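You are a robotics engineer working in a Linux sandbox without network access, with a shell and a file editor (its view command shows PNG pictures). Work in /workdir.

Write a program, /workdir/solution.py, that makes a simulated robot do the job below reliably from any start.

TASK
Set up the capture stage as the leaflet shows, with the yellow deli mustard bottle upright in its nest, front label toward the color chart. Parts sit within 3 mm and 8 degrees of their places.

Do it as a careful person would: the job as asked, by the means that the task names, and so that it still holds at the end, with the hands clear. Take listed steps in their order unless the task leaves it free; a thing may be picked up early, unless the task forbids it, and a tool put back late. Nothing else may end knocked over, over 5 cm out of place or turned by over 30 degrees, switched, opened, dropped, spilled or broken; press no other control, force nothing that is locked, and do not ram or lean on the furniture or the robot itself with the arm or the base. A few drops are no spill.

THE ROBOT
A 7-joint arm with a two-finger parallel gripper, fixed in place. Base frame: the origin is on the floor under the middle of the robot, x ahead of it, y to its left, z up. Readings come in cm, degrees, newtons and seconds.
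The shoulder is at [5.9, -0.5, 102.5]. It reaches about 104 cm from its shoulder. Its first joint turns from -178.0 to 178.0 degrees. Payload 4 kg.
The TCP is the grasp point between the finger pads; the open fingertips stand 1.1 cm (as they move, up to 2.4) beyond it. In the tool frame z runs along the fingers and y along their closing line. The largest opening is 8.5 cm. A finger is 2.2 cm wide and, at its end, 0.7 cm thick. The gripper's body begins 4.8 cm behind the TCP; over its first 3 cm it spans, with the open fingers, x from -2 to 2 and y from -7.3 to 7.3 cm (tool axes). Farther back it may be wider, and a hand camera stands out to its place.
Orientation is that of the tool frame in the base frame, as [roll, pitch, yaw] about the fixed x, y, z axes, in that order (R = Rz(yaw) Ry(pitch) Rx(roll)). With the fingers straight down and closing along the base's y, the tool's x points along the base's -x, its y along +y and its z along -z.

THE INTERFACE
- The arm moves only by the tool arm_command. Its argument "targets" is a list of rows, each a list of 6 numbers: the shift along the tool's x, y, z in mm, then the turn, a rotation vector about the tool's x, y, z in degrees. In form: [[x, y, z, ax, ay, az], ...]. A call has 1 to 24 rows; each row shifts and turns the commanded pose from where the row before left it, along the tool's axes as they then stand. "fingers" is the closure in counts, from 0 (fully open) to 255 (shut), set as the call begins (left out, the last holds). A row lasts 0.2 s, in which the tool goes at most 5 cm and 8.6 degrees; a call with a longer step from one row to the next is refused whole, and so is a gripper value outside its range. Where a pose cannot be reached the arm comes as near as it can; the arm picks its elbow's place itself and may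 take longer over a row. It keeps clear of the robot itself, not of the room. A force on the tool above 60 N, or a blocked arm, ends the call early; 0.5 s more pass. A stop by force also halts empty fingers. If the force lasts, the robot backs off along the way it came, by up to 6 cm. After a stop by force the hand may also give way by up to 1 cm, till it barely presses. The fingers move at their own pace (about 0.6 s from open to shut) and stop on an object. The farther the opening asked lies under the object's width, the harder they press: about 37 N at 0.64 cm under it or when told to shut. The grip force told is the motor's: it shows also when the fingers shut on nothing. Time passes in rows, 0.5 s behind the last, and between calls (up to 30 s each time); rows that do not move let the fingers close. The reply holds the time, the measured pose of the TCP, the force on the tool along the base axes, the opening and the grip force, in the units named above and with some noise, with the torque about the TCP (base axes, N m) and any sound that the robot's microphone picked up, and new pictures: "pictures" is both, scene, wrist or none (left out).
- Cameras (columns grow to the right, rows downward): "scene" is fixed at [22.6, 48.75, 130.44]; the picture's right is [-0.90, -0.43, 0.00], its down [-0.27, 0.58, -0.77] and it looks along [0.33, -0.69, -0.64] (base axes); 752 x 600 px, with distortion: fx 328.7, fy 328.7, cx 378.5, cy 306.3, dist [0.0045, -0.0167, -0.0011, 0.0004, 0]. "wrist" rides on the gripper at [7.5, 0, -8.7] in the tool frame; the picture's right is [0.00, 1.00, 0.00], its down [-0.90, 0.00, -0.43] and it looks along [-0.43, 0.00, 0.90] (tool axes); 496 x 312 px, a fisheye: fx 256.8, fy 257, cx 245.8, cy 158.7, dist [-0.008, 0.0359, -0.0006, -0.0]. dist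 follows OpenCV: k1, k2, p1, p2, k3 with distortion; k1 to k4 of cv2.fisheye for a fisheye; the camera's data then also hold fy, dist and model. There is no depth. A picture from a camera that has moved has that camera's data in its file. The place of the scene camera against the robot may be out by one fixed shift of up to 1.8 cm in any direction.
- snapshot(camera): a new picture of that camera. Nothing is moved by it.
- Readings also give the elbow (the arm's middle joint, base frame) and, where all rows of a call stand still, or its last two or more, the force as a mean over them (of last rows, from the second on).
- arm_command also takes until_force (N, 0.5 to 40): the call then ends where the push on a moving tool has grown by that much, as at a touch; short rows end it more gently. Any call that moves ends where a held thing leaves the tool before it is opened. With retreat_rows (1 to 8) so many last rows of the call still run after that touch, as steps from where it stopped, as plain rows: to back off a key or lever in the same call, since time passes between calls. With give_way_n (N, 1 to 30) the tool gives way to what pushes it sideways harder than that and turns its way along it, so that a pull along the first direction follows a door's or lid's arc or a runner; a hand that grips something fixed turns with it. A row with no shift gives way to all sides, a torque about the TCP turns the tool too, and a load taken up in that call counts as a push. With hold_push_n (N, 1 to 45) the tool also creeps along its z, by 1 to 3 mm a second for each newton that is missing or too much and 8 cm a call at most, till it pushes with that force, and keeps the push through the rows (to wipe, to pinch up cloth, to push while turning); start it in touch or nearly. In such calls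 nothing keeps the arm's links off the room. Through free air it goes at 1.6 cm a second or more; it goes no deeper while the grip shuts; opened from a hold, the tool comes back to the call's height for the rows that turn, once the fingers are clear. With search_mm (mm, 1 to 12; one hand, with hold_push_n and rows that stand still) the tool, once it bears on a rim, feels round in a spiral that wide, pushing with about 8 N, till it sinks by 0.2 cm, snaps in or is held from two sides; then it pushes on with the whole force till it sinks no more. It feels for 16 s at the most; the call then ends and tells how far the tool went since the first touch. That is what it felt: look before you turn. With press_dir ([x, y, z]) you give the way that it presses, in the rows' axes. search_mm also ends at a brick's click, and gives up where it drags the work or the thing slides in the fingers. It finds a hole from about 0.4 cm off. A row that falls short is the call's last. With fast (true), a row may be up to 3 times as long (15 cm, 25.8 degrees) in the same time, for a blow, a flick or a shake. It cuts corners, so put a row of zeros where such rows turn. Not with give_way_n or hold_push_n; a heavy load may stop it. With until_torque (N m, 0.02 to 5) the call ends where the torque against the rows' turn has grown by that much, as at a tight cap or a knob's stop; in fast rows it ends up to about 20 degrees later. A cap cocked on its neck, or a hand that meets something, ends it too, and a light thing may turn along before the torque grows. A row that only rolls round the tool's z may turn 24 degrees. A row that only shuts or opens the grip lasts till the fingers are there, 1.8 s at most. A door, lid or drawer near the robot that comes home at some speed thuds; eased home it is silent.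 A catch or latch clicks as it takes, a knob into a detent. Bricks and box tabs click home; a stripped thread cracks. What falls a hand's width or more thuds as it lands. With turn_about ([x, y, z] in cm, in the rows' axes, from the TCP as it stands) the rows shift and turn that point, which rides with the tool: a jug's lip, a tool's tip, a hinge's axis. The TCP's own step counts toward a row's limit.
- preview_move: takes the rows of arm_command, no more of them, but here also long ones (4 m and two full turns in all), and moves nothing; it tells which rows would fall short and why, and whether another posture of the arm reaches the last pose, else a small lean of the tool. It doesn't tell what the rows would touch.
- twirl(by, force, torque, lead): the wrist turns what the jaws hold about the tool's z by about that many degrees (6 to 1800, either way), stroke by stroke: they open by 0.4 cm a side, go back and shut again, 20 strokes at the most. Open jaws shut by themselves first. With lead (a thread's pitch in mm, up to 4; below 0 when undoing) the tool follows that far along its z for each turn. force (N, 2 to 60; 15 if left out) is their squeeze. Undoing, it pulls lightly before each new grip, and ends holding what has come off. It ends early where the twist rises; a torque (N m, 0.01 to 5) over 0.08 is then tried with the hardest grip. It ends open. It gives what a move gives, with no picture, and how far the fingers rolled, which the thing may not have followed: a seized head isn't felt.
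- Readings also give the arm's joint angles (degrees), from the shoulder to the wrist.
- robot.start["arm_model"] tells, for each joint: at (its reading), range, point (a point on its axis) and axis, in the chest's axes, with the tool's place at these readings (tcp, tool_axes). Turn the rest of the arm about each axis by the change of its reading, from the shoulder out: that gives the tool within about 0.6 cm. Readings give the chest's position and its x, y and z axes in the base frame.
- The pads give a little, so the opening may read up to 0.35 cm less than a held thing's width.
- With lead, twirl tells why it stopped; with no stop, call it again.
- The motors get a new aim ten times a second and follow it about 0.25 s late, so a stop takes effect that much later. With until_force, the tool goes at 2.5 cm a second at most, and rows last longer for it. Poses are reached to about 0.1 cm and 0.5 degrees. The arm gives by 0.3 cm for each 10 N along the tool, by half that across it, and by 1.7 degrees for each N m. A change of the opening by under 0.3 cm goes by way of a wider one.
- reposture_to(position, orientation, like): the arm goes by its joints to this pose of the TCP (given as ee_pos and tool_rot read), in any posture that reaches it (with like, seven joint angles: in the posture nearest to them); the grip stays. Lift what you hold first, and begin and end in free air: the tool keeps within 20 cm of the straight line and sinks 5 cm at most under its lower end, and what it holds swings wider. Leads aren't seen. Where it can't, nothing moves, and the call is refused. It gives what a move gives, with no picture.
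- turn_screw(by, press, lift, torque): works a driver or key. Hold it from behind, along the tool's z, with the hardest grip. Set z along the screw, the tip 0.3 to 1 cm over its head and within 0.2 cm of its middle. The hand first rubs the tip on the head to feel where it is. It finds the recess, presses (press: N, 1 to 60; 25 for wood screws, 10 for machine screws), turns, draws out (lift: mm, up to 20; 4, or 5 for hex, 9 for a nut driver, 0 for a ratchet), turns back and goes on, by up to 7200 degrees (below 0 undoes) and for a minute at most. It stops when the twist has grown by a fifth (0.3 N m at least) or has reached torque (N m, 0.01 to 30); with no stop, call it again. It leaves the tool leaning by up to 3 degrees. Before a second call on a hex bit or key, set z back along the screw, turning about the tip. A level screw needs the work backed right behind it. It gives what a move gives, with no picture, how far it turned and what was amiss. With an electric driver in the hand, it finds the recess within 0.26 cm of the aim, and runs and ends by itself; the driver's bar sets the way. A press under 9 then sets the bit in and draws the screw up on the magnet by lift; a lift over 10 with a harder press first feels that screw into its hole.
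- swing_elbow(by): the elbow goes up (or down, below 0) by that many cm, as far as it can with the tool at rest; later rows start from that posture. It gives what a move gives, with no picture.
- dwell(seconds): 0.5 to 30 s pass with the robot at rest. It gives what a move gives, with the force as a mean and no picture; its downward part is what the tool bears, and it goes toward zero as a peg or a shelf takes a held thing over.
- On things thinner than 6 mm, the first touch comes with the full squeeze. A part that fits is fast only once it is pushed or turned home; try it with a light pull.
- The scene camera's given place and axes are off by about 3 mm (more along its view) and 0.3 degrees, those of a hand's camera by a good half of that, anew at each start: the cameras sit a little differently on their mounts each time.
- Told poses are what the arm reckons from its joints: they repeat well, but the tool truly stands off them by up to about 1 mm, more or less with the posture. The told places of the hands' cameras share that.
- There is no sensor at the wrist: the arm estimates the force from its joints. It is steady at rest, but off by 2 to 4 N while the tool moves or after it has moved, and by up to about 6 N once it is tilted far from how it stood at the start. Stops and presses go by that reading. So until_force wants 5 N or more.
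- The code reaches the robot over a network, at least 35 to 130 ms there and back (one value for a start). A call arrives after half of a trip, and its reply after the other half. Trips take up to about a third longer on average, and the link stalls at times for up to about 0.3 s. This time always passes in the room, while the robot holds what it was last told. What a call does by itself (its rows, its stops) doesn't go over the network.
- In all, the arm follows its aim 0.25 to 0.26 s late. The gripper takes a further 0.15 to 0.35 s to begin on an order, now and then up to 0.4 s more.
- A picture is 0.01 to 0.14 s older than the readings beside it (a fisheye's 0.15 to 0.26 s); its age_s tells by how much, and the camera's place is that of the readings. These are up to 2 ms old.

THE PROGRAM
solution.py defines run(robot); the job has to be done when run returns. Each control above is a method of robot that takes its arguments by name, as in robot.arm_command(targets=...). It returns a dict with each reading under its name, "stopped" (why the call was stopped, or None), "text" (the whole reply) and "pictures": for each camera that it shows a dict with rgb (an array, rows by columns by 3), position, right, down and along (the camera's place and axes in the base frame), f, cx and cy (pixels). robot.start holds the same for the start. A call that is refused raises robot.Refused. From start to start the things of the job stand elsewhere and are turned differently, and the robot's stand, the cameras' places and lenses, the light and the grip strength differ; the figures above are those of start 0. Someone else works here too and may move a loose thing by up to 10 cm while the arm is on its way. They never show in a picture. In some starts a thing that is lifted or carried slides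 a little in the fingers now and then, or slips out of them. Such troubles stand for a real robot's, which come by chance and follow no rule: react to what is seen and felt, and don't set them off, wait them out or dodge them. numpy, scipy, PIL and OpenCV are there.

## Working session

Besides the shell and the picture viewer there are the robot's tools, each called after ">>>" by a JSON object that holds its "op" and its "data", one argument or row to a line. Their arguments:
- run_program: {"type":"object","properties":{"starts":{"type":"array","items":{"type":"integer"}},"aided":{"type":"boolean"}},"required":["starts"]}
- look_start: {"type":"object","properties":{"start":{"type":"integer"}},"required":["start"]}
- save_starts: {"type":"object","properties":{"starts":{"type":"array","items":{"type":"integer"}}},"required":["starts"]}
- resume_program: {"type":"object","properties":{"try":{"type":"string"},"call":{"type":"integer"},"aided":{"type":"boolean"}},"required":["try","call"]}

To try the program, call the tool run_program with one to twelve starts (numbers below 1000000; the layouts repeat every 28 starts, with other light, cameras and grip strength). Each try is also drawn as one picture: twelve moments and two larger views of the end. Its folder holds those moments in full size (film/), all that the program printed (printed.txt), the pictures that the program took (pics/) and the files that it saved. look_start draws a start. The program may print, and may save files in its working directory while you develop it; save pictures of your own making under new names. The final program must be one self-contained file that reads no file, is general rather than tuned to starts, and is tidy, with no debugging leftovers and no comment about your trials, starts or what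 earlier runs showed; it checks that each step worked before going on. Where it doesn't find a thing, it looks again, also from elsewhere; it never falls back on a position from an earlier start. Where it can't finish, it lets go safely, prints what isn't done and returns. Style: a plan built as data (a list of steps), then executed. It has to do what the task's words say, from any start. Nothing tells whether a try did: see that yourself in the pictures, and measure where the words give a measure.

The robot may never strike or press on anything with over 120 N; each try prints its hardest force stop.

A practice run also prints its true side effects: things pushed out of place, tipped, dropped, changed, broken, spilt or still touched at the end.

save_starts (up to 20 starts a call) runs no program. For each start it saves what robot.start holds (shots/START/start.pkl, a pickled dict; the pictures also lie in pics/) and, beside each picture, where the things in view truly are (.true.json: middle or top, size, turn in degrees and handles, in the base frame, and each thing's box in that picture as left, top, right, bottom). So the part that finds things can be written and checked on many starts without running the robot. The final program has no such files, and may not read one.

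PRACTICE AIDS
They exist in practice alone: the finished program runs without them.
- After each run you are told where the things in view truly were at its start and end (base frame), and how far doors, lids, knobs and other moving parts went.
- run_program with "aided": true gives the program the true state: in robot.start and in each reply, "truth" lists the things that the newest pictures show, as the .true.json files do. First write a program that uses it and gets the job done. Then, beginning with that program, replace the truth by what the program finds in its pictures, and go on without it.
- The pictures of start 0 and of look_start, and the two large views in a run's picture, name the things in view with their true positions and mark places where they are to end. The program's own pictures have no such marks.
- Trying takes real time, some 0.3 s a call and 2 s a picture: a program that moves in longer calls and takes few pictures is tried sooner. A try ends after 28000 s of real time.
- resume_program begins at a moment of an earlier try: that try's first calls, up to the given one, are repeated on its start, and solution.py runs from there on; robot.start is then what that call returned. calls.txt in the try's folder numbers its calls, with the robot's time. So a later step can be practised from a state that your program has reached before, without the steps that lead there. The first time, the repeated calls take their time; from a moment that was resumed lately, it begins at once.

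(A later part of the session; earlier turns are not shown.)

```bash
cd /workdir && cat -n src/c_vision.py | sed -n 1,270p
```

```text
     1	
     2	
     3	# ---------------------------------------------------------------- seeing
     4	
     5	# log(red / green) and log(blue / green) against the table top, and how widely they scatter
     6	TINTS = [("table", 0, 0, 0.04), ("plain", 0.11, -0.13, 0.04), ("wood", 0.31, -0.5, 0.06),
     7	         ("yellow", 0.22, -0.9, 0.15), ("yellow", 0.3, -1.45, 0.2), ("orange", 0.55, -0.55, 0.11), ("orange", 0.7, -1.1, 0.18),
     8	         ("red", 0.85, -0.16, 0.17), ("red", 1.4, -0.2, 0.25), ("green", -0.42, -0.48, 0.14), ("green", -0.9, -0.8, 0.25),
     9	         ("blue", -0.22, 0.32, 0.1), ("blue", -0.6, 0.55, 0.2)]
    10	WORK_AREA = (28, 104), (-52, 82)
    11	CELL = 0.5
    12	PROP = 0.8                                         # a part this near to another thing may rest on it
    13	FREE = np.array([1.5, 1.5, 1.5, 20, 20, 20])       # the play of a pose that nothing is known of, in cm and degrees
    14	
    15	
    16	def cells_of(area):
    17	    return np.stack(np.meshgrid(*(np.arange(*span, CELL) for span in area), [0], indexing="ij"), -1)[:, :, 0]
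    18	
    19	
    20	CELLS = cells_of(WORK_AREA)
    21	
    22	
    23	def cell_of(points):
    24	    index = ((points[:, :2] - CELLS[0, 0, :2]) / CELL).round().astype(int)
    25	    return tuple(np.clip(index, 0, np.array(CELLS.shape[:2]) - 1).T)
    26	
    27	
    28	def sample(image, pixels):
    29	    pixels = np.asarray(pixels, np.float32)
    30	    flat = pixels.reshape(-1, 2)
    31	    rows = np.pad(flat, ((0, 1024 - len(flat) % 1024), (0, 0))).reshape(-1, 1024, 2)
    32	    values = cv2.remap(image, rows, None, cv2.INTER_LINEAR, borderMode=cv2.BORDER_REPLICATE)
    33	    return values.reshape(-1, *image.shape[2:])[:len(flat)].reshape(*pixels.shape[:-1], *image.shape[2:])
    34	
    35	
    36	def ramp(values, start, end):
    37	    return np.clip((values - start) / (end - start), 0, 1)
    38	
    39	
    40	class View:
    41	    """A picture of the wrist camera. `covers` are the (thing, pose) pairs that ride with the camera and hide the room."""
    42	
    43	    def __init__(self, picture, mount, covers, table_colour=None):
    44	        self.lens, self.covers = picture, covers
    45	        u, _, v = np.linalg.svd(np.array([picture["right"], picture["down"], picture["along"]]).T)
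    46	        self.told = shift(*picture["position"])
    47	        self.told[:3, :3] = u @ v
    48	        self.pose = self.told @ mount
    49	        rgb = cv2.GaussianBlur(picture["rgb"].astype(np.float32), (0, 0), 0.6)
    50	        logs = np.log(rgb + 8)
    51	        self.table_colour = self.find_table_colour(logs) if table_colour is None else table_colour
    52	        red, green, blue = rgb.transpose(2, 0, 1) / np.exp(self.table_colour.mean())
    53	        self.shades = np.dstack([(red + green + blue) / 3, 1.5 * (red - green), 1.5 * blue - 0.75 * (red + green)])
    54	        self.colours = self.sort_colours(logs - self.table_colour, ramp(rgb, 235, 250))
    55	
    56	    @property
    57	    def eye(self):
    58	        return self.pose[:3, 3]
    59	
    60	    def pixels(self, points):
    61	        x, y, z = np.moveaxis((points - self.eye) @ self.pose[:3, :3], -1, 0)
    62	        off_axis = np.hypot(x, y) + 1e-9
    63	        angle = np.minimum(np.arctan2(off_axis, z), 1.5)
    64	        scale = angle * np.polyval([*self.lens["dist"][3::-1], 1], angle ** 2) / off_axis
    65	        return np.stack([self.lens["f"] * scale * x + self.lens["cx"], self.lens["fy"] * scale * y + self.lens["cy"]], -1)
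    66	
    67	    def frames(self, pixels):
    68	        return np.all((pixels > 3) & (pixels < np.array(self.lens["rgb"].shape[1::-1]) - 4), axis=-1)
    69	
    70	    def sees(self, points, others=(), but=None):
    71	        seen = self.frames(self.pixels(points))
    72	        for thing, pose in [*self.covers, *((thing, thing.pose) for thing in others)]:
    73	            if thing is not but and seen.any():
    74	                grown = 0.15 if thing.name == "hand" else -0.03
    75	                seen[seen] = ~thing.blocks(pose, self.eye, points[seen], 1.0, grown)
    76	        return seen
    77	
    78	    def find_table_colour(self, logs):
    79	        """The table top is the bluest wide surface."""
    80	        points = patch((40, 90), (-30, 60), (TABLE, TABLE), 60)
    81	        colours = sample(logs, self.pixels(points[self.sees(points)]))
    82	        colours = colours[colours[:, 1] > np.percentile(colours[:, 1], 80) - 0.7]
    83	        blueness = colours[:, 2] - colours[:, 0]
    84	        return np.median(colours[abs(blueness - np.percentile(blueness, 80)) < 0.05], axis=0)
    85	
    86	    @staticmethod
    87	    def sort_colours(logs, clipped):
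    88	        """For each colour, a picture of how much each pixel belongs to it. Where red is clipped, it may be redder."""
    89	        light, redness, blueness = logs.mean(axis=2), logs[..., 0] - logs[..., 1], logs[..., 2] - logs[..., 1]
    90	        warm = np.maximum(ramp(redness, 0.11, 0.21), ramp(blueness, -0.25, -0.38))
    91	        colours = collections.defaultdict(float)
    92	        for more in 0, 0.25, 0.45:
    93	            odds = collections.defaultdict(float)
    94	            for name, a, b, width in TINTS:
    95	                odds[name] += np.exp(-np.hypot(redness + more * warm * clipped[..., 0] - a, blueness - b) / width) / width ** 2
    96	            total = sum(odds.values())
    97	            colours.update({name: np.maximum(colours[name], value / total) for name, value in odds.items()})
    98	        plain, table, lit = np.maximum(colours["plain"], clipped.min(axis=2)), colours["table"], ramp(light, -0.8, -0.5)
    99	        untinted = ramp(np.ptp(logs + clipped * (logs.max(axis=2, keepdims=True) - logs), axis=2), 0.14, 0.07)
   100	        busy = ramp(cv2.GaussianBlur(abs(light - cv2.GaussianBlur(light, (0, 0), 1.5)), (0, 0), 1.2), 0.02, 0.05)
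   101	        colours.update(plain=plain, black=(plain + table) * (1 - lit), metal=plain * ramp(light, -1.0, -0.6), busy=busy,
   102	                       matt=plain * ramp(light, -1.2, -0.7) * (1 - busy), white=plain * ramp(light, -0.7, -0.1),
   103	                       colourful=1 - plain - table - colours["wood"], grey=plain + table * (1 - lit),
   104	                       ink=1 - (table + colours["wood"]) * lit, blank=np.maximum(1 - lit, plain * ramp(light, -0.05, -0.3)) * (1 - busy),
   105	                       light=ramp(light, -0.9, -0.2), dark=1 - lit, bare=table * ramp(light, -1.3, -0.8),
   106	                       top=np.maximum(table, untinted))
   107	        for name in *CUBE_COLOURS, "yellow":
   108	            own = colours[name]
   109	            colours.update({f"smooth {name}": own * (1 - busy), f"patterned {name}": own * busy, f"not {name}": 1 - own})
   110	        return {name: np.uint8(255 * np.clip(share, 0, 1)) for name, share in colours.items()}
   111	
   112	    def colour(self, name):
   113	        return self.colours[name] / np.float32(255)
   114	
   115	    def paint(self, picture, points, value):
   116	        """Fills the outline of a convex piece in a picture of this view."""
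   117	        pixels = self.pixels(points)
   118	        if self.frames(pixels).any():
   119	            cv2.fillConvexPoly(picture, cv2.convexHull(pixels.round().astype(np.int32)), value)
   120	
   121	    def clear_of(self, covers, margin):
   122	        """A mask of the pixels that these (thing, pose) pairs do not cover."""
   123	        clear = np.pad(np.ones(np.array(self.shades.shape[:2]) - 2, np.uint8), 1)
   124	        for thing, pose in covers:
   125	            for solid in thing.solids:
   126	                self.paint(clear, place(pose, solid.corners), 0)
   127	        return cv2.erode(clear, np.ones((2 * margin + 1,) * 2)).astype(np.float32)
   128	
   129	    def news(self, colours, others, table_top):
   130	        """A picture for each colour: up to 1 where it shows and nothing known explains it, down to -1 where all is as known."""
   131	        kinds, lines = np.zeros((2, *self.shades.shape[:2]), np.uint8)
   132	        expected = [0, self.colour("bare")]
   133	        self.paint(kinds, table_top, 1)
   134	        for deck in (other for other in others if other.deck):
   135	            for solid in deck.solids:
   136	                self.paint(kinds, place(deck.pose, solid.corners), len(expected) * (solid is deck.solids[0]))
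   137	            expected.append(self.colour(deck.solids[0].colour.replace("black", "dark")))
   138	            for line in [] if deck.lines is None else deck.lines:
   139	                self.paint(lines, place(deck.pose, line[:3] + np.outer((-2.3, 0, 2.3), line[3:6])), 1)
   140	        expected = np.where(cv2.dilate(lines, np.ones((5, 5))), 1 - self.colour("blank"), np.choose(kinds, expected))
   141	        clear = (kinds > 0) * (cv2.morphologyEx(kinds, cv2.MORPH_GRADIENT, np.ones((5, 5))) == 0) * self.clear_of(self.covers, 3)
   142	        clear *= self.clear_of([(other, other.pose) for other in others if not other.deck], 2)
   143	        news = np.float32([np.maximum(self.colour(colour) - expected, -0.6) * clear for colour in colours])
   144	        return ndimage.gaussian_filter(news, (0, 1, 1))
   145	
   146	    def marks(self, thing, pose, reach, others):
   147	        """Seeks the thing's edges and lines within `reach` pixels.
   148	
   149	        Gives their points, how many pixels each moves per cm, how far off it was found and how clearly."""
   150	        eye = place(inverse(pose), self.eye)
   151	        points, directions = outline(thing, eye, 3 * np.linalg.norm(eye - thing.middle) / self.lens["f"])
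   152	        kinds = np.zeros(len(points))
   153	        if thing.lines is not None:
   154	            at, along, normals, kind = np.hsplit(thing.lines, [3, 6, 9])
   155	            shown = ((unit(eye - at) * normals).sum(axis=1) > 0.25) & ~thing.blocks(np.eye(4), eye, at + 0.02 * normals)
   156	            points, directions, kinds = np.r_[points, at[shown]], np.r_[directions, along[shown]], np.r_[kinds, kind[shown, 0]]
   157	        points, directions = place(pose, points), directions @ pose[:3, :3].T
   158	        seen = self.sees(points, others, thing)
   159	        points, directions, kinds = points[seen], directions[seen], kinds[seen, None]
   160	        pixels = self.pixels(points)
   161	        moves = np.stack([self.pixels(points + step) - pixels for step in 0.01 * np.eye(3)], axis=-1) / 0.01
   162	        along = unit(np.einsum("nij,nj->ni", moves, directions))
   163	        across = along[:, ::-1] * [1, -1]
   164	        offsets = np.arange(-reach - 2.5, reach + 2.6, 0.5)
   165	        cuts = pixels[:, None] + offsets[:, None] * across[:, None]
   166	        profile = np.mean([sample(self.shades, cuts + side * along[:, None]) for side in (-1.2, 0, 1.2)], axis=0)
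   167	        ridge = profile[:, 4:-4, 0] - (profile[:, :-8, 0] + profile[:, 8:, 0]) / 2
   168	        response = np.where(kinds, kinds * ridge, np.linalg.norm(profile[:, 5:-3] - profile[:, 3:-5], axis=2))
   169	        before, here, after, offsets = response[:, :-2], response[:, 1:-1], response[:, 2:], offsets[5:-5]
   170	        clarity = np.where((here >= before) & (here >= after) & (here > 0.015), here / (abs(here) + 0.06), 0)
   171	        best = np.arange(len(points)), (clarity * np.exp(-(offsets / reach) ** 2)).argmax(axis=1)
   172	        found = offsets + 0.25 * np.clip((before - after) / np.minimum(before - 2 * here + after, -1e-9), -1, 1)
   173	        return points, np.einsum("ni,nij->nj", across, moves), found[best], clarity[best] * np.where(kinds[:, 0] > 0, 4, 1)
   174	
   175	    def shows(self, thing, pose, colour, points, normals, others):
   176	        """How much each of the thing's points that is in sight has this colour."""
   177	        eye = place(inverse(pose), self.eye)
   178	        faces_eye = (unit(eye - points) * normals).sum(axis=1) > 0.4
   179	        points = (points + 0.03 * normals)[faces_eye & keeps_colour(colour, normals @ pose[2, :3])]
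   180	        points = place(pose, points[~thing.blocks(np.eye(4), eye, points, 0.98)])
   181	        return sample(self.colours[colour], self.pixels(points[self.sees(points, others, thing)])) / 255
   182	
   183	
   184	def outline(thing, eye, spacing):
   185	    """Points and directions of the thing's edges that show from the eye, in the thing's frame."""
   186	    found = []
   187	    for solid in thing.solids:
   188	        points, directions, _ = solid.edges(eye, spacing)
   189	        outward = unit(np.cross(directions, points - eye))
   190	        outward *= np.sign(((points - solid.middle) * outward).sum(axis=1, keepdims=True))
   191	        shown = np.ones(len(points), bool)
   192	        for other in thing.solids:
   193	            if other is solid:
   194	                continue
   195	            if solid.smooth and other.smooth:
   196	                shown &= ~other.blocks(eye, points + 0.02 * outward, np.inf)
   197	            else:
   198	                shown &= ~other.blocks(eye, points, 0.999, -0.005)
   199	        found.append(np.hstack([points, directions])[shown])
   200	    return np.hsplit(np.vstack(found), 2)
   201	
   202	
   203	@functools.lru_cache
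   204	def skin(thing):
   205	    """Points and normals on the thing's surface, by colour."""
   206	    found = {}
   207	    for solid in thing.solids:
   208	        if solid.colour:
   209	            found.setdefault(solid.colour, []).append(np.hstack(solid.surface(min(solid.radius / 4, thing.radius / 6))))
   210	    for colour, points, normal in thing.paints:
   211	        found.setdefault(colour, []).append(np.hstack([points, np.tile(normal, (len(points), 1))]))
   212	    return {colour: np.hsplit(np.vstack(parts), 2) for colour, parts in found.items()}
   213	
   214	
   215	def keeps_colour(colour, rise):
   216	    """Metal faces mirror the table unless their normals rise."""
   217	    return (rise > 0.5) | (colour != "metal")
   218	
   219	
   220	def sensitivity(frame, points, gradients):
   221	    """Pixels per cm and per degree as the points are moved along and turned about the frame's axes."""
   222	    return np.hstack([gradients @ frame[:3, :3], np.radians(np.cross(points - frame[:3, 3], gradients) @ frame[:3, :3])])
   223	
   224	
   225	def solve(rows, offsets, weights, spread, so_far, tolerance):
   226	    """A least squares step that heeds outliers little and keeps the sum of the steps near its `spread`."""
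   227	    prior, step = 1 / np.maximum(spread, 1e-4) ** 2, np.zeros(len(spread))
   228	    for _ in range(8):
   229	        heed = weights / (1 + ((offsets - rows @ step) / tolerance) ** 2)
   230	        step = np.linalg.solve(rows.T @ (rows * heed[:, None]) + np.diag(prior), rows.T @ (heed * offsets) - prior * so_far)
   231	    return step
   232	
   233	
   234	def fit(thing, pose, views, others, spread, frame=None, reaches=(6, 4, 2.5, 1.5)):
   235	    """Moves the pose till the thing's edges lie on those in the pictures; `spread` is its play in the frame's axes."""
   236	    frame = shift(*place(pose, thing.middle)) if frame is None else frame
   237	    first, moved = pose, np.zeros(6)
   238	    for reach in reaches:
   239	        points, gradients, offsets, weights = map(np.concatenate, zip(*(view.marks(thing, pose, reach, others) for view in views)))
   240	        weights = weights * 30 * len(views) / (weights.sum() + 30 * len(views))    # neighbouring points err alike
   241	        moved += solve(sensitivity(frame @ shift(*moved[:3]), points, gradients), offsets, weights, spread, moved, reach / 3)
   242	        pose = frame @ shift(*moved[:3]) @ turn(*moved[3:]) @ inverse(frame) @ first
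   243	    return pose
   244	
   245	
   246	def calibrate(stage, views, others):
   247	    """Fits the stage's pose and the camera's seat on its mount together; gives that seat."""
   248	    spread = np.array([2, 2, 0.01, 0, 0, 10, 0.2, 0.2, 0.2, 0.2, 0.2, 0.2])
   249	    first, moved = stage.pose, np.zeros(12)
   250	    for reach in (5, 4, 2.5, 1.5, 1.5):
   251	        rows, offsets, weights = [], [], []
   252	        for view in views:
   253	            points, gradients, offset, weight = view.marks(stage, stage.pose, reach, others)
   254	            rows.append(np.hstack([sensitivity(stage.pose, points, gradients), -sensitivity(view.pose, points, gradients)]))
   255	            offsets.append(offset)
   256	            weights.append(weight)
   257	        moved += solve(np.vstack(rows), np.concatenate(offsets), np.concatenate(weights), spread, moved, reach / 4)
   258	        stage.pose, mount = first @ shift(*moved[:3]) @ turn(*moved[3:6]), shift(*moved[6:9]) @ turn(*moved[9:])
   259	        for view in views:
   260	            view.pose = view.told @ mount
   261	    return mount
   262	
   263	
   264	def edge_votes(thing, pose, view, others):
   265	    """The points of the thing's edges at this pose and, from 0 to 1, how well the view shows each."""
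   266	    points, _, offsets, weights = view.marks(thing, pose, 2.5, others)
   267	    _, single = np.unique(view.pixels(points) // 2.5, axis=0, return_index=True)
   268	    return points[single], (np.minimum(2 * weights, 1) * ramp(abs(offsets), 2, 0.7))[single]
   269	
   270	
```

```bash
cd /workdir && cat -n src/c_vision.py | sed -n 270,520p
```

```text
   270	
   271	def colour_vote(thing, pose, views, others):
   272	    """From 0 to 1, how well the pictures show the worst of the thing's colours. Mere ink counts only for lack of others."""
   273	    shown = {colour: np.concatenate([view.shows(thing, pose, colour, *surface, others) for view in views])
   274	             for colour, surface in skin(thing).items()}
   275	    means = {colour: values.mean() for colour, values in shown.items() if len(values) > 3}
   276	    ink = means.pop("ink", 0)
   277	    return np.sqrt(max(min(means.values(), default=0.5 * ink), 0))
   278	
   279	
   280	def showing_through(thing, pose, views, others):
   281	    """From 0 to 1, how well the pictures show the stage's grid where the thing would hide it."""
   282	    hidden = [0.0] * 3
   283	    for other, view in itertools.product(others, views):
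   284	        if other.deck and other.lines is not None and other.distance(other.pose, place(pose, thing.middle)) < thing.radius:
   285	            points, votes = edge_votes(other, other.pose, view, others)
   286	            hidden += list(votes[thing.blocks(pose, view.eye, points, 1.0, -0.1)])
   287	    return np.mean(hidden)
   288	
   289	
   290	def likeness(thing, pose, views, others):
   291	    """From 0 to 1, how well the pictures show the thing's edges and colours at this pose."""
   292	    votes = np.concatenate([edge_votes(thing, pose, view, others)[1] for view in views])
   293	    like = votes.sum() / (len(votes) + 3) * colour_vote(thing, pose, views, others)
   294	    if like and "blank" in skin(thing):
   295	        like *= ramp(showing_through(thing, pose, views, others), 0.75, 0.45)
   296	    return like
   297	
   298	
   299	def facing(thing, pose, views, others, head_start):
   300	    """Of the turns that look alike in outline, the one that fits the thing's prints best, and its lead over the next.
   301	
   302	    In doubt it is the one nearest to how the thing was before, or else the most upright."""
   303	    def agreement(pose):
   304	        shown = np.concatenate([view.shows(thing, pose, colour, points, normal, others)
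   305	                                for view in views for colour, points, normal in thing.prints])
   306	        return shown.sum() / (len(shown) + 5)
   307	    poses = [pose, *(pose @ about(thing.middle, turn(*flip)) for flip in thing.flips)]
   308	    scores = np.array([agreement(pose) for pose in poses])
   309	    scores[0] += head_start
   310	    before = np.diag([0, 0, 2]) if thing.pose is None else thing.pose[:3, :3]
   311	    best = (scores + [0.02 * np.sum(pose[:3, :3] * before) for pose in poses]).argmax()
   312	    return poses[best], max(scores[best] - np.delete(scores, best).max(), 0)
   313	
   314	
   315	def gap_to_others(thing, pose, others):
   316	    """How near the thing at this pose comes to another; below zero where it reaches into one or lies under one."""
   317	    points = place(pose, np.vstack([thing.middle, *(points for points, _ in skin(thing).values())]))
   318	    return min((other.distance(other.pose, np.r_[points, points + 0.6 * UP]).min() for other in others), default=np.inf)
   319	
   320	
   321	def nearest_lie(thing, pose):
   322	    """The way of lying squarely that is nearest to the pose, and the angle between the two."""
   323	    lie = max([np.eye(4), *thing.lies], key=lambda lie: lie[2, :3] @ pose[2, :3])
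   324	    return lie, angle_between(lie[2, :3], pose[2, :3])
   325	
   326	
   327	def is_possible(thing, pose, others):
   328	    """Whether a part can be at this pose: not within anything, and leaning only if it has something to lean on."""
   329	    apart, sunk = gap_to_others(thing, pose, others), TABLE - place(pose, thing.corners)[:, 2].min()
   330	    return apart > -0.45 and sunk < 0.55 and (apart < PROP or nearest_lie(thing, pose)[1] < 3)
   331	
   332	
   333	class Survey:
   334	    """What some views show over the table, or over an area of a table surveyed before, as level layers of cells."""
   335	
   336	    def __init__(self, views, table=None, area=WORK_AREA):
   337	        self.views, self.layers, self.whole = views, {}, table or self
   338	        self.cells = cells_of(area)
   339	        self.clear = [view.clear_of(view.covers, 3) for view in views]
   340	        self.bare = self.layer("table", TABLE) > 0.6
   341	        if table:
   342	            self.table_top = table.table_top[cell_of(self.cells.reshape(-1, 3))].reshape(self.bare.shape)
   343	        else:
   344	            wide = np.argwhere(ndimage.binary_opening(self.layer("top", TABLE) > 0.6, np.ones((7, 7))))
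   345	            top = cv2.fillConvexPoly(np.zeros(self.bare.shape, np.uint8), cv2.convexHull(wide[:, ::-1].astype(np.int32)), 1)
   346	            self.table_top = cv2.erode(top, np.ones((5, 5)))
   347	        self.in_reach = (self.table_top > 0) & (np.linalg.norm((self.cells - SHOULDER)[..., :2], axis=-1) < 92)
   348	
   349	    def rule_out(self, points):
   350	        """Parts are not to be sought at these points."""
   351	        for point in points:
   352	            self.in_reach &= np.linalg.norm((self.cells - point)[..., :2], axis=-1) > 3
   353	
   354	    def layer(self, colour, height):
   355	        """How much of the colour the views show at each cell at this height."""
   356	        if (colour, height) not in self.layers:
   357	            shown, looks = 0, 0.2
   358	            for view, clear in zip(self.views, self.clear):
   359	                pixels = view.pixels(self.cells + height * UP)
   360	                in_sight = sample(clear, pixels)
   361	                shown, looks = shown + in_sight * sample(view.colour(colour), pixels), looks + in_sight
   362	            self.layers[colour, height] = shown / looks
   363	        return self.layers[colour, height]
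   364	
   365	    def candidates(self, thing, lie, count, others, yaws=None):
   366	        """The likeliest poses of the thing in this lie: its colours where it is, and not just beside it."""
   367	        probes = []
   368	        for colour, (points, normals) in skin(thing).items():
   369	            normals = normals @ lie[:3, :3].T
   370	            inside = place(lie, points)[(normals[:, 2] > -0.3) & keeps_colour(colour, normals[:, 2])]
   371	            beside = (place(lie, points) + min(0.7 * thing.radius, 1.3) * unit(normals * [1, 1, 0]))[abs(normals[:, 2]) < 0.6]
   372	            beside = beside[thing.distance(lie, beside) > 0.6]
   373	            for group, sign in (inside, 1), (beside, -0.8):
   374	                group = group[::len(group) // 50 + 1]
   375	                probes += [(colour, point, sign / len(group)) for point in group]
   376	        if yaws is None:
   377	            upright = lie[2, 2] > 0.99
   378	            span = 360 if thing.name == "chart" or not upright else {0: 1, 1: 180}.get(thing.symmetry) or 360 / thing.symmetry
   379	            yaws = np.arange(0, span, min(15, 70 / thing.radius))
   380	        level = max(1, round(thing.radius / 6))
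   381	        margin = int(thing.radius / CELL * 2) + 6
   382	        keys = [(colour, TABLE + level * round((point[2] - TABLE) / level)) for colour, point, _ in probes]
   383	        padded = {key: np.pad(self.layer(*key), margin, mode="edge") for key in set(keys)}
   384	        rows, columns = self.cells.shape[:2]
   385	        scores = np.zeros((len(yaws), rows, columns), np.float32)
   386	        for score, yaw in zip(scores, yaws):
   387	            steps = (place(turn(z=yaw), [point for _, point, _ in probes])[:, :2] / CELL).round().astype(int) + margin
   388	            for key, (i, j), (_, _, weight) in zip(keys, steps, probes):
   389	                score += np.float32(weight) * padded[key][i:i + rows, j:j + columns]
   390	        best = scores.max(axis=0) / len({colour for colour, _, _ in probes})
   391	        where = self.in_reach if thing.holds else self.table_top > 0
   392	        peaks = np.argwhere((best == ndimage.maximum_filter(best, 7)) & where & (best > 0.05))
   393	        peaks = sorted(map(tuple, peaks), key=lambda peak: -best[peak])
   394	        finds = ((best[i, j], shift(*self.cells[i, j]) @ turn(z=yaws[scores[:, i, j].argmax()]) @ lie) for i, j in peaks)
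   395	        taken = [other for other in others if not (other.deck and thing.holds)]
   396	        free = (find for find in finds if all(other.distance(other.pose, place(find[1], thing.middle)) > 0.5 for other in taken))
   397	        return list(itertools.islice(free, count))
   398	
   399	    def evidence(self, colours, others, heights):
   400	        """The views' mean news by colour, cell and height."""
   401	        evidence = np.zeros((len(colours), *self.bare.shape, len(heights)), np.float32)
   402	        for view in self.views:
   403	            pictures = view.news(colours, others, CELLS[self.whole.table_top > 0] + TABLE * UP)
   404	            for k, height in enumerate(heights):
   405	                pixels = view.pixels(self.cells + height * UP)
   406	                evidence[..., k] += [sample(picture, pixels) for picture in pictures]
   407	        return evidence / len(self.views)
   408	
   409	    def landings(self, thing, others, count):
   410	        """The poses, in any attitude on the table or on other things, in which the thing best explains the views."""
   411	        groups = [points[::len(points) // 24 + 1] for points, _ in skin(thing).values()]
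   412	        corners = thing.corners[::len(thing.corners) // 24 + 1]
   413	        points = np.vstack([*groups, corners]) - thing.middle
   414	        kinds = np.concatenate([np.full(len(group), k) for k, group in enumerate(groups)])
   415	        weights = 1 / np.bincount(kinds)[kinds] / len(groups)
   416	        step = max(CELL, thing.radius / 8)
   417	        evidence = self.evidence(list(skin(thing)), others, TABLE + np.arange(0, 2 * thing.radius + 7, step))
   418	        floor = ndimage.minimum_filter(Room(others).heights, 3)
   419	        chance = ndimage.gaussian_filter(np.maximum(evidence, 0).sum(axis=0), 1).max(axis=2) ** 4 * self.in_reach + 1e-12
   420	        random = np.random.default_rng(len(self.views))
   421	
   422	        def dropped(spots, attitudes):
   423	            turned = (attitudes.as_matrix() @ points.T).transpose(0, 2, 1) + spots[:, None] * [1, 1, 0]
   424	            lift = (floor[cell_of(turned.reshape(-1, 3))].reshape(len(spots), -1) - turned[..., 2]).max(axis=1)
   425	            index = (turned[:, :len(kinds)] + (lift - TABLE)[:, None, None] * UP - self.cells[0, 0]) / [CELL, CELL, step]
   426	            index = np.clip(index.round().astype(int), 0, np.array(evidence.shape[1:]) - 1)
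   427	            return evidence[(kinds, *index.transpose(2, 0, 1))] @ weights, np.c_[spots[:, :2], lift]
   428	
   429	        def distinct(scores, spots, attitudes, count):
   430	            """The best few of which no two are alike."""
   431	            order = np.argsort(-scores)[:1500]
   432	            axes, kept = attitudes[order].as_matrix()[:, :, 2 * (not thing.symmetry):], []
   433	            left = np.ones(len(order), bool)
   434	            while left.any() and len(kept) < count:
   435	                k = left.argmax()
   436	                kept.append(order[k])
   437	                left &= ((np.linalg.norm(spots[order] - spots[order[k]], axis=1) > 2)
   438	                         | (abs((axes * axes[k]).sum(axis=1)).min(axis=1) < 0.93))
   439	            return kept
   440	
   441	        spots = random.choice(self.cells.reshape(-1, 3), 12000, p=chance.ravel() / chance.sum(dtype=float))
   442	        spots, attitudes = spots + random.normal(0, thing.radius / 4, spots.shape), Rotation.random(len(spots), random)
   443	        scores, spots = dropped(spots, attitudes)
   444	        for play in 1, 0.7, 0.5, 0.3, 0.2:
   445	            parents = np.repeat(distinct(scores, spots, attitudes, 60), 100)
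   446	            changes = random.normal(0, play, (len(parents), 6)) * (np.arange(len(parents)) % 100 > 0)[:, None]
   447	            attitudes = Rotation.from_rotvec(0.3 * changes[:, 3:]) * attitudes[parents]
   448	            scores, spots = dropped(spots[parents] + changes[:, :3], attitudes)
   449	        return [shift(*spots[k]) @ turn(*attitudes[k].as_rotvec(degrees=True)) @ shift(*-thing.middle)
   450	                for k in distinct(scores, spots, attitudes, count) if scores[k] > 0.03]
   451	
   452	    def best(self, thing, others, yaws=None):
   453	        """The likeness and the pose of the best find of the thing: upright, else lying, else in any attitude."""
   454	        views, finds = self.views, [(0.0, 0.0, None)]
   455	
   456	        def judge(pose):
   457	            pose = settle(thing, pose, views, others)
   458	            like = likeness(thing, pose, views, others)
   459	            if thing.holds:
   460	                in_sight = max(view.sees(place(pose, thing.probes), others).mean() for view in views)
   461	                like *= ramp(in_sight, 0.3, 0.6) * is_possible(thing, pose, others)
   462	            return like, pose
   463	
   464	        def found():
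   465	            return max(finds, key=lambda find: find[1] and find[0])
   466	
   467	        for lie in [np.eye(4), *thing.lies]:
   468	            for score, rough in self.candidates(thing, shift(z=TABLE) @ lie, 6, others, yaws):
   469	                if score + 0.85 < found()[0]:
   470	                    break
   471	                for twist in (0, -25, 25) if thing.radius < 11 and (thing.symmetry or lie[2, 2] < 0.9) else (0,):
   472	                    like, pose = judge(about(place(rough, thing.middle), turn(z=twist)) @ rough)
   473	                    finds.append((like + score, like, pose))
   474	                    if not 0.2 < like < 0.75:
   475	                        break
   476	            if found()[1] > 0.7:
   477	                break
   478	        _, like, pose = found()
   479	        if thing.holds and len(views) > 1 and like < 0.7:
   480	            for rough in self.landings(thing, others, 10):
   481	                rough = fit(thing, rough, views, others, FREE / 2, reaches=(8, 6, 4, 3, 2))
   482	                for flip in ((0, 0, 0), *thing.flips) if thing.paints else ((0, 0, 0),):
   483	                    other_like, other_pose = judge(rough @ about(thing.middle, turn(*flip)))
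   484	                    if other_like > like + 0.04:
   485	                        like, pose = other_like, other_pose
   486	        return like, pose
   487	
   488	
   489	def ground(point, things):
   490	    """The height of what lies under the point."""
   491	    decks = [thing.deck for thing in things
   492	             if thing.deck and thing.solids[0].distance(place(inverse(thing.pose), point) * [1, 1, 0] + 0.1 * UP) < 0]
   493	    return TABLE + max(decks, default=0)
   494	
   495	
   496	def unrolled(thing, pose):
   497	    """A round thing that is tipped is taken as rolled so that its y is level."""
   498	    return pose @ turn(z=heading(-pose[2])) if not thing.symmetry and pose[2, 2] < 0.9999 else pose
   499	
   500	
   501	def settle(thing, pose, views, others):
   502	    """Fits the pose of a thing that rests on something: squarely, if it nearly does, or else as it is seen."""
   503	    pose = unrolled(thing, pose)
   504	    lie, lean = nearest_lie(thing, pose)
   505	    middle, height = place(pose, thing.middle), place(lie, thing.middle)[2]
   506	    if (lean > 3 or middle[2] - height > ground(middle, others) + 0.5) and gap_to_others(thing, pose, others) < PROP:
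   507	        return unrolled(thing, fit(thing, pose, views, others, np.array([1, 1, 0.15, 3, 3, 10])))
   508	    pose = about(middle, swing_to(pose[:3, :3] @ lie[2, :3], UP)) @ pose
   509	    spread = np.array([1, 1, 0, 0, 0, 10 if thing.symmetry or lie[2, 2] < 0.9 else 0])
   510	    for reaches in (16, 11, 8) if thing.radius > 20 else (7, 5), (5, 3, 2, 1.5):
   511	        middle = place(pose, thing.middle)
   512	        pose = shift(z=(TABLE if thing.radius > 11 else ground(middle, others)) + height - middle[2]) @ pose
   513	        pose = fit(thing, pose, views, others, spread, reaches=reaches)
   514	    return pose
```

```bash
cd /workdir && cat -n src/d_planning.py; cat -n src/e_arm.py
```

```text
     1	
     2	
     3	# ---------------------------------------------------------------- planning
     4	
     5	SHOULDER = np.array([6.0, 0.0, 102.5])
     6	UPPER_ARM, FOREARM, WRIST_TO_TCP = 42.08, 31.43, 31.0
     7	LONGEST_REACH, SHORTEST_REACH = 72.3, 28.0
     8	ROLL_LIMIT, SWIVEL = 175, 38          # the wrist rolls this far, and farther as the elbow swings aside by this much
     9	LEANS = 0, 5, -5, 10, -10, 18, -18, 25, -25, 32, -32, 40, -40, 47, -47
    10	PICK_GAP, RELEASE_GAP = 1.6, 0.8     # how much wider than the part the fingers open
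    11	APPROACH = 5.0                       # the hand comes straight down to a part from this height
    12	SAG = 1.1                            # room over the things for a part that sinks in the fingers
    13	ROW_TURN = 7.5                       # degrees in one row of a move
    14	
    15	
    16	def hand_pose(position, spin, lean=(0, 0)):
    17	    """The fingers point down, the camera is on the side of `spin`; then the hand leans about its x and y."""
    18	    return shift(*position) @ turn(z=spin) @ DOWN @ turn(*lean)
    19	
    20	
    21	def spin_and_lean(pose):
    22	    level = swing_to(pose[:3, 2], -UP) @ pose
    23	    return heading(level[:3, 0]), turn_of(inverse(level) @ pose)[:2]
    24	
    25	
    26	def to_wrist(pose):
    27	    return pose[:3, 3] - WRIST_TO_TCP * pose[:3, 2] - SHOULDER
    28	
    29	
    30	def wrist_angles(pose, swivel=0.0):
    31	    """The twist, bend and roll of the wrist with the elbow straight up, or swung aside by `swivel` degrees."""
    32	    reach = np.clip(np.linalg.norm(to_wrist(pose)), 12, UPPER_ARM + FOREARM)
    33	    out = unit(to_wrist(pose))
    34	    side = turn(*swivel * out)[:3, :3] @ unit(np.cross(UP, out))
    35	    dip = np.arccos(min(1, (FOREARM ** 2 + reach ** 2 - UPPER_ARM ** 2) / (2 * FOREARM * reach)))
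    36	    forearm = out * np.cos(dip) - np.cross(out, side) * np.sin(dip)
    37	    hinge = unit(np.cross(forearm, pose[:3, 2]))
    38	    roll = np.degrees(np.arctan2(hinge @ pose[:3, 0], -hinge @ pose[:3, 1]))
    39	    return angle_between(hinge, side), angle_between(forearm, pose[:3, 2]), roll
    40	
    41	
    42	def strain(pose):
    43	    """0 where the arm is at ease in this pose; it grows toward the arm's limits."""
    44	    reach = np.linalg.norm(to_wrist(pose))
    45	    if not SHORTEST_REACH < reach < LONGEST_REACH + 0.01:
    46	        return np.inf
    47	    twist, bend, _ = wrist_angles(pose)
    48	    if twist > 85 or not 9 < bend < 113:
    49	        return np.inf
    50	    return float(2 * ramp(reach, 68, 72) + 2 * ramp(twist, 45, 85) + 2 * ramp(bend, 25, 9))
    51	
    52	
    53	def rolls(pose, other=None):
    54	    """The (cost, roll) of the wrist's two ways round to the pose, with the turn between that and another roll."""
    55	    roll = wrist_angles(pose)[2]
    56	    limit = ROLL_LIMIT + min(abs(wrap(wrist_angles(pose, swivel)[2] - roll)) for swivel in (-SWIVEL, SWIVEL))
    57	    return [(2.5 * ramp(abs(way), 150, 200) + 50 * ramp(abs(way), limit - 8, limit + 2)
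    58	             + (0 if other is None else abs(way - other) / 100), way) for way in (roll, roll - 360 * np.sign(roll))]
    59	
    60	
    61	def within_reach(pose):
    62	    """The pose, drawn level toward the robot as far as the arm's length asks."""
    63	    wrist = to_wrist(pose)
    64	    excess = np.hypot(*wrist[:2]) - np.sqrt(max(LONGEST_REACH ** 2 - wrist[2] ** 2, 0))
    65	    return shift(*-max(excess, 0) * unit(wrist[:2])) @ pose
    66	
    67	
    68	def line(start, end, step):
    69	    """Poses after start up to end, the shortest way."""
    70	    travel, twist = end[:3, 3] - start[:3, 3], turn_of(inverse(start) @ end)
    71	    count = int(max(np.linalg.norm(travel) / step, np.linalg.norm(twist) / ROW_TURN)) + 1
    72	    return [shift(*part * travel) @ start @ turn(*part * twist) for part in np.arange(1, count + 1) / count]
    73	
    74	
    75	def spread_points(solids, spacing):
    76	    return np.vstack([points for solid in solids
    77	                      for points in (solid.corners[::len(solid.corners) // 30 + 1],
    78	                                     solid.surface(spacing * max(1, solid.radius / 3.5))[0])])
    79	
    80	
    81	@functools.lru_cache
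    82	def hand_points(opening, spacing=0.55):
    83	    return spread_points(make_hand(min(opening, 8.5)).solids, spacing)
    84	
    85	
    86	def swell(heights, radius):
    87	    """The highest value within the radius round each cell."""
    88	    size = 2 * round(radius / CELL) + 1
    89	    return cv2.dilate(heights, cv2.getStructuringElement(cv2.MORPH_ELLIPSE, (size, size)))
    90	
    91	
    92	def safest_track(start, end, risk):
    93	    """The level waypoints from start to end along which the cells' risks add up least."""
    94	    spots = np.vstack([start, end, CELLS[::4, ::4, :2].reshape(-1, 2)])
    95	    risks = risk[cell_of(spots)]
    96	    a, b = KDTree(spots).query_pairs(4.6, output_type="ndarray").T
    97	    costs = np.linalg.norm(spots[a] - spots[b], axis=1) * (risks[a] + risks[b]) + 0.01
    98	    _, onward = dijkstra(coo_matrix((costs, (a, b)), (len(spots),) * 2), False, 1, return_predecessors=True)
    99	    track = [0]
   100	    while track[-1] != 1:
   101	        track.append(onward[track[-1]] if onward[track[-1]] >= 0 else 1)
   102	    return spots[track]
   103	
   104	
   105	class Room:
   106	    """The things as columns down to the table, so that from a clear pose the way straight up is clear too."""
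   107	
   108	    FLOOR_SHARE = 8                  # a gap over a floor counts so many times, since its height is well known
   109	
   110	    def __init__(self, things):
   111	        self.columns, self.costs = [], {}
   112	        for thing in things:
   113	            for solid in thing.solids:
   114	                corners = place(thing.pose, solid.corners)
   115	                normals = solid.planes[:, :3] @ thing.pose[:3, :3].T
   116	                roofs = np.c_[normals, solid.planes[:, 3] - normals @ thing.pose[:3, 3]][normals[:, 2] > 0.01]
   117	                roofs *= self.FLOOR_SHARE if thing.deck and solid is thing.solids[0] else 1
   118	                walls = np.insert(ConvexHull(corners[:, :2]).equations, 2, 0, axis=1)
   119	                self.columns.append((corners.min(axis=0) * [1, 1, 0], corners.max(axis=0), np.vstack([roofs, walls])))
   120	
   121	    @functools.cached_property
   122	    def heights(self):
   123	        """How high the things reach over each cell."""
   124	        heights = np.full(CELLS.shape[:2], TABLE, np.float32)
   125	        for start, end, planes in self.columns:
   126	            (top, bottom), (left, right) = cell_of(np.array([start - CELL, end + CELL]))
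   127	            cells = np.s_[top:bottom + 1, left:right + 1]
   128	            levels, roof = CELLS[cells] @ planes[:, :3].T + planes[:, 3], planes[:, 2] > 0
   129	            tops = np.minimum((-levels[..., roof] / planes[roof, 2]).min(axis=-1), end[2])
   130	            heights[cells] = np.maximum(heights[cells], tops * (levels[..., ~roof].max(axis=-1) < 0.75 * CELL))
   131	        return heights
   132	
   133	    def clearance(self, points, enough=3.0):
   134	        low, high = points.min(axis=0) - enough, points.max(axis=0) + enough
   135	        least = min(enough, self.FLOOR_SHARE * (points[:, 2].min() - TABLE))
   136	        for start, end, planes in self.columns:
   137	            if least < 0:
   138	                break
   139	            if np.all(start < high) and np.all(end > low):
   140	                near = points[np.all((points > start - least) & (points < end + least), axis=1)]
   141	                least = (near @ planes[:, :3].T + planes[:, 3]).max(axis=1).min(initial=least)
   142	        return least
   143	
   144	    def cost(self, pose, opening, rise):
   145	        """How awkward it is for the hand to come down by `rise` to this pose."""
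   146	        if pose[2, 2] > -0.6 or abs(pose[2, 1]) > 0.4:
   147	            return np.inf
   148	        key = (pose.round(2) + 0.0).tobytes(), round(opening, 1), rise
   149	        if key not in self.costs:
   150	            cost = (angle_between(pose[:3, 2], -UP) / 31) ** 2 + max(strain(pose), strain(shift(z=rise) @ pose))
   151	            clearance = self.clearance(place(pose, hand_points(key[1])), 1.5) if cost < np.inf else 0
   152	            self.costs[key] = cost + 1.5 / clearance ** 2 - 0.66 if clearance > 0.25 else np.inf
   153	        return self.costs[key]
   154	
   155	    def risks(self, size, headroom, table_top):
   156	        """For each cell, how bad it is to carry a part there: over things, high up, near an edge or hardly in reach."""
   157	        below, beside = swell(self.heights, size + 2.5) - TABLE, swell(self.heights, 9.5) - TABLE - headroom
   158	        edge = ndimage.distance_transform_edt(table_top) * CELL
   159	        reach = np.linalg.norm((CELLS - SHOULDER)[..., :2], axis=-1)
   160	        return 1 + 2 * (below > 0.2) + np.maximum(below, beside) / 1.5 + 4 * ramp(edge, 10, 2) + 20 * ramp(abs(reach - 53), 20, 30)
   161	
   162	    def flight(self, start, end, swing, points, track, centre, margin, lowest, step, level):
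   163	        """Poses from above start to above end, as low as keeps the hand's `points` a margin off everything.
   164	
   165	        The point `centre` of the hand follows the track, and the hand spins by `swing` where that is easiest.
   166	        It points straight down meanwhile if that eases the arm, or if `level` asks for it."""
   167	        (spin, lean), (_, end_lean) = spin_and_lean(start), spin_and_lean(end)
   168	        lengths = np.r_[0, np.cumsum(np.linalg.norm(np.diff(track, axis=0), axis=1) + 1e-6)]
   169	        roof = swell(self.heights + SAG * (self.heights > TABLE + 0.5), margin + 0.5) + margin
   170	        first, last = (spin, *lean), (spin + swing, *end_lean)
   171	        windows = [(0, 1), (0, 0.05), (0, 0.3), (0.2, 0.5), (0.5, 0.8), (0.7, 1)][:6 if np.linalg.norm(np.subtract(last, first)) > 25 else 1]
   172	        schedules = [((0, 0.2, 0.8, 1), (first, (spin, 0, 0), (spin + swing, 0, 0), last))]
   173	        schedules += [(window, (first, last)) for window in windows if not level]
   174	
   175	        def along(parts, knots, values):
   176	            return np.transpose([np.interp(parts, knots, column) for column in np.transpose(values)])
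   177	
   178	        def lifted(pose):
   179	            above = place(pose, points)
   180	            return shift(z=max((roof[cell_of(above)] - above[:, 2]).max(), 0)) @ pose
   181	
   182	        def effort(pose):
   183	            overhang = np.linalg.norm(pose[:2, :3] @ centre)
   184	            return 1 + (pose[2, 3] - lowest) / 6 + (overhang / 4) ** 2 + min(strain(pose), 80)
   185	
   186	        options = []
   187	        for schedule in schedules:
   188	            parts = np.linspace(0, 1, 200)
   189	            turning = np.linalg.norm(np.gradient(along(parts, *schedule), axis=0), axis=1)
   190	            rows = np.cumsum(np.maximum(lengths[-1] / 200 / step, turning / ROW_TURN) + 1e-6)
   191	            parts, poses = np.interp(np.linspace(rows[0], rows[-1], int(rows[-1]) + 2), rows, parts), []
   192	            for at, angles in zip(along(parts * lengths[-1], lengths, track), along(parts, *schedule)):
   193	                pose = hand_pose((0, 0, lowest), angles[0], angles[1:])
   194	                poses.append(lifted(within_reach(lifted(shift(*at - place(pose, centre)[:2]) @ pose))))
   195	            needed = ndimage.maximum_filter1d([pose[2, 3] for pose in poses], 3)
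   196	            needed[[0, -1]] = np.maximum(needed[[0, -1]], [start[2, 3], end[2, 3]])
   197	            apart = abs(np.subtract.outer(*[np.arange(len(poses))] * 2))
   198	            heights = (needed - 0.75 * step * apart).max(axis=1)
   199	            poses = [within_reach(shift(z=height - pose[2, 3]) @ pose) for pose, height in zip(poses, heights)]
   200	            options.append((sum(effort(pose) for pose in poses), poses))
   201	        return min(options, key=lambda option: option[0])[1]
   202	
   203	
   204	@dataclass
   205	class Move:
   206	    """A grip on a part, as the hand's pose in the part's frame, the wrist's roll for it, and where the part is to go."""
   207	    cost: float
   208	    grip: np.ndarray
   209	    width: float
   210	    roll: float
   211	    goal: np.ndarray
   212	
   213	
   214	def cost_of(move):
   215	    return move.cost if move else np.inf
   216	
   217	
   218	def blindness(part, hold, lens):
   219	    """The cost of a grip in which the part is near the picture's border, or in which its top hides the rest of it."""
   220	    off_centre = angle_between(place(inverse(lens), part.middle), UP)
   221	    off_axis = angle_between(lens[:3, 3] - hold.height * UP, UP)
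   222	    return float(4 * ramp(off_centre, 25, 40) + 2.5 * ramp(off_axis, 28, 16))
   223	
   224	
   225	@functools.lru_cache
   226	def grips(part, up, goal_up):
   227	    """The (cost, grip, width) of each way to take the part, the handiest first.
   228	
   229	    `up` and `goal_up` are the directions in its frame that point up as it is taken and as it is put down."""
   230	    found, up, goal_up = [], np.array(up), np.array(goal_up)
   231	    for hold in part.holds:
   232	        tips = patch((-1.1, 1.1), (-hold.width / 2 - 0.7, hold.width / 2 + 0.7), (hold.bite, hold.bite), 2)
   233	        for angle, side, lean in itertools.product(hold.headings, hold.sides, LEANS):
   234	            pads = about(part.middle, turn(*hold.tip)) @ turn(z=angle) @ shift(side, 0, hold.height) @ DOWN
   235	            across, slant, along = -up @ pads[:3, :3]
   236	            pads = pads @ turn(y=np.degrees(np.arctan2(across, along)) + lean)
   237	            if abs(slant) > 0.4 or goal_up @ pads[:3, 2] > -0.6:
   238	                continue
   239	            for axis, floor in (UP, hold.floor), *((axis, (part.corners @ axis).min() + 0.1) for axis in (goal_up, up)):
   240	                pads = shift(*axis * max(floor - (place(pads, tips) @ axis).min(), 0)) @ pads
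   241	            grip = pads @ shift(z=hold.bite - 1.1 - finger_drop(hold.width))
   242	            hand = hand_points(round(hold.width + PICK_GAP, 1), 1.0)
   243	            if up[2] > 0.99 or part.distance(np.eye(4), place(grip, hand)).min() > 0.1:
   244	                cost = hold.cost + 1.5 * abs(side) + (5 * slant) ** 2 + blindness(part, hold, grip @ LENS)
   245	                found.append((cost, abs(lean), grip, hold.width))
   246	    return [(cost, grip, width) for cost, _, grip, width in sorted(found, key=lambda find: find[0] + (find[1] / 22) ** 2)]
   247	
   248	
   249	def best_move(part, start, goals, room, rise, limit=np.inf):
   250	    """The least awkward move of the part from start to one of the goals, where it must come down by `rise`."""
   251	    best = None
   252	    for cost, grip, width in grips(part, *(tuple(pose[2, :3].round(2)) for pose in (start, goals[0]))):
   253	        cost += room.cost(start @ grip, width + PICK_GAP, APPROACH) if cost < limit else 0
   254	        for goal in goals if cost < limit else []:
   255	            total = cost + room.cost(goal @ grip, width + RELEASE_GAP, rise)
   256	            if total < limit:
   257	                winding, roll = min((first + min(rolls(goal @ grip, roll))[0], roll) for first, roll in rolls(start @ grip))
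   258	                if total + winding < limit:
   259	                    best, limit = Move(total + winding, grip, width, roll, goal), total + winding
   260	    return best
     1	
     2	
     3	# ---------------------------------------------------------------- the arm
     4	
     5	class Trouble(Exception):
     6	    """Something did not go as planned."""
     7	
     8	
     9	class FellShort(Trouble):
    10	    """The arm did not get to a pose."""
    11	
    12	
    13	class Arm:
    14	    """Every move starts from the measured pose, so that what the joints lag behind does not add up."""
    15	
    16	    def __init__(self, robot):
    17	        self.robot, self.reading = robot, robot.start
    18	        self.width = None                          # of what the fingers hold
    19	
    20	    @property
    21	    def pose(self):
    22	        pose = shift(*self.reading["ee_pos"])
    23	        pose[:3, :3] = Rotation.from_euler("xyz", self.reading["tool_rot"], degrees=True).as_matrix()
    24	        return pose
    25	
    26	    @property
    27	    def opening(self):
    28	        return self.reading["opening"]
    29	
    30	    @property
    31	    def roll(self):
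    32	        """The wrist's roll as it would be with the elbow straight up, counted on past half a turn."""
    33	        joint = self.reading["joint angles"][6]
    34	        return joint + wrap(wrist_angles(self.pose)[2] - joint)
    35	
    36	    def command(self, rows, **options):
    37	        self.reading = self.robot.arm_command(targets=[[float(value) for value in row] for row in rows], **options)
    38	        if self.width and self.opening < self.width - 0.7:
    39	            self.width = None
    40	            raise Trouble("it slipped out of the grip")
    41	
    42	    def follow(self, poses, **options):
    43	        """Moves through the poses. False if a touch ended the move."""
    44	        steps = [inverse(a) @ b for a, b in zip([self.pose, *poses], poses)]
    45	        rows = [[*step[:3, 3] * 10, *turn_of(step)] for step in steps]
    46	        for first in range(0, len(rows), 24):
    47	            self.command(rows[first:first + 24], **options)
    48	            if self.reading["stopped"]:
    49	                return False
    50	            left = inverse(self.pose) @ poses[:first + 24][-1]
    51	            if np.linalg.norm(left[:3, 3]) > 2 or np.linalg.norm(turn_of(left)) > 6:
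    52	                raise FellShort("the arm fell short of its pose")
    53	        return True
    54	
    55	    def sweep(self, poses):
    56	        """A move through free air, slowing down at its end."""
    57	        poses = [pose for a, b in zip([self.pose, *poses], poses) for pose in line(a, b, 4.5)]
    58	        if not self.follow([*poses, poses[-1]]):
    59	            raise Trouble(f"the arm was stopped ({self.reading['stopped']})")
    60	
    61	    def go(self, pose, step=3.0):
    62	        self.sweep([within_reach(pose) for pose in line(self.pose, pose, step)])
    63	
    64	    def feel(self, pose, step, force=9):
    65	        """A slow, straight move that ends at a touch. True if there was none."""
    66	        return self.follow(line(self.pose, pose, step), until_force=force)
    67	
    68	    def open(self, opening):
    69	        self.width = None
    70	        self.command([[0] * 6], fingers=int(np.clip(30 * (8.5 - opening), 0, 255)))
    71	
    72	    def close(self):
    73	        self.command([[0] * 6], fingers=255)
    74	        self.command([[0] * 6])
    75	
    76	    def picture(self):
    77	        self.command([[0] * 6], pictures="wrist")
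    78	        return self.reading["pictures"]["wrist"]
    79	
    80	    def swing(self, pose, roll):
    81	        """How far the hand must spin on its way to the pose, for the wrist to end at this roll."""
    82	        swing = wrap(spin_and_lean(pose)[0] - spin_and_lean(self.pose)[0])
    83	        plain_roll = self.roll + swing - wrap(heading(to_wrist(pose)) - heading(to_wrist(self.pose)))
    84	        return swing + 360 * round((roll - plain_roll) / 360)
    85	
    86	    def is_awkward(self):
    87	        _, shoulder, swivel, _, twist, bend, _ = self.reading["joint angles"]
    88	        return shoulder < -25 or abs(swivel) > 45 or abs(twist) > 110 or bend < 0
    89	
    90	    def straighten(self, pose):
    91	        """Takes the pose, high above the table, with the elbow straight up."""
    92	        _, bend, roll = wrist_angles(pose)
    93	        self.reading = self.robot.reposture_to(
    94	            position=pose[:3, 3].tolist(),
    95	            orientation=Rotation.from_matrix(pose[:3, :3]).as_euler("xyz", degrees=True).tolist(),
    96	            like=[float(heading(to_wrist(pose))), 5.0, 0.0, 100.0, 0.0, float(bend), float(roll)])
```

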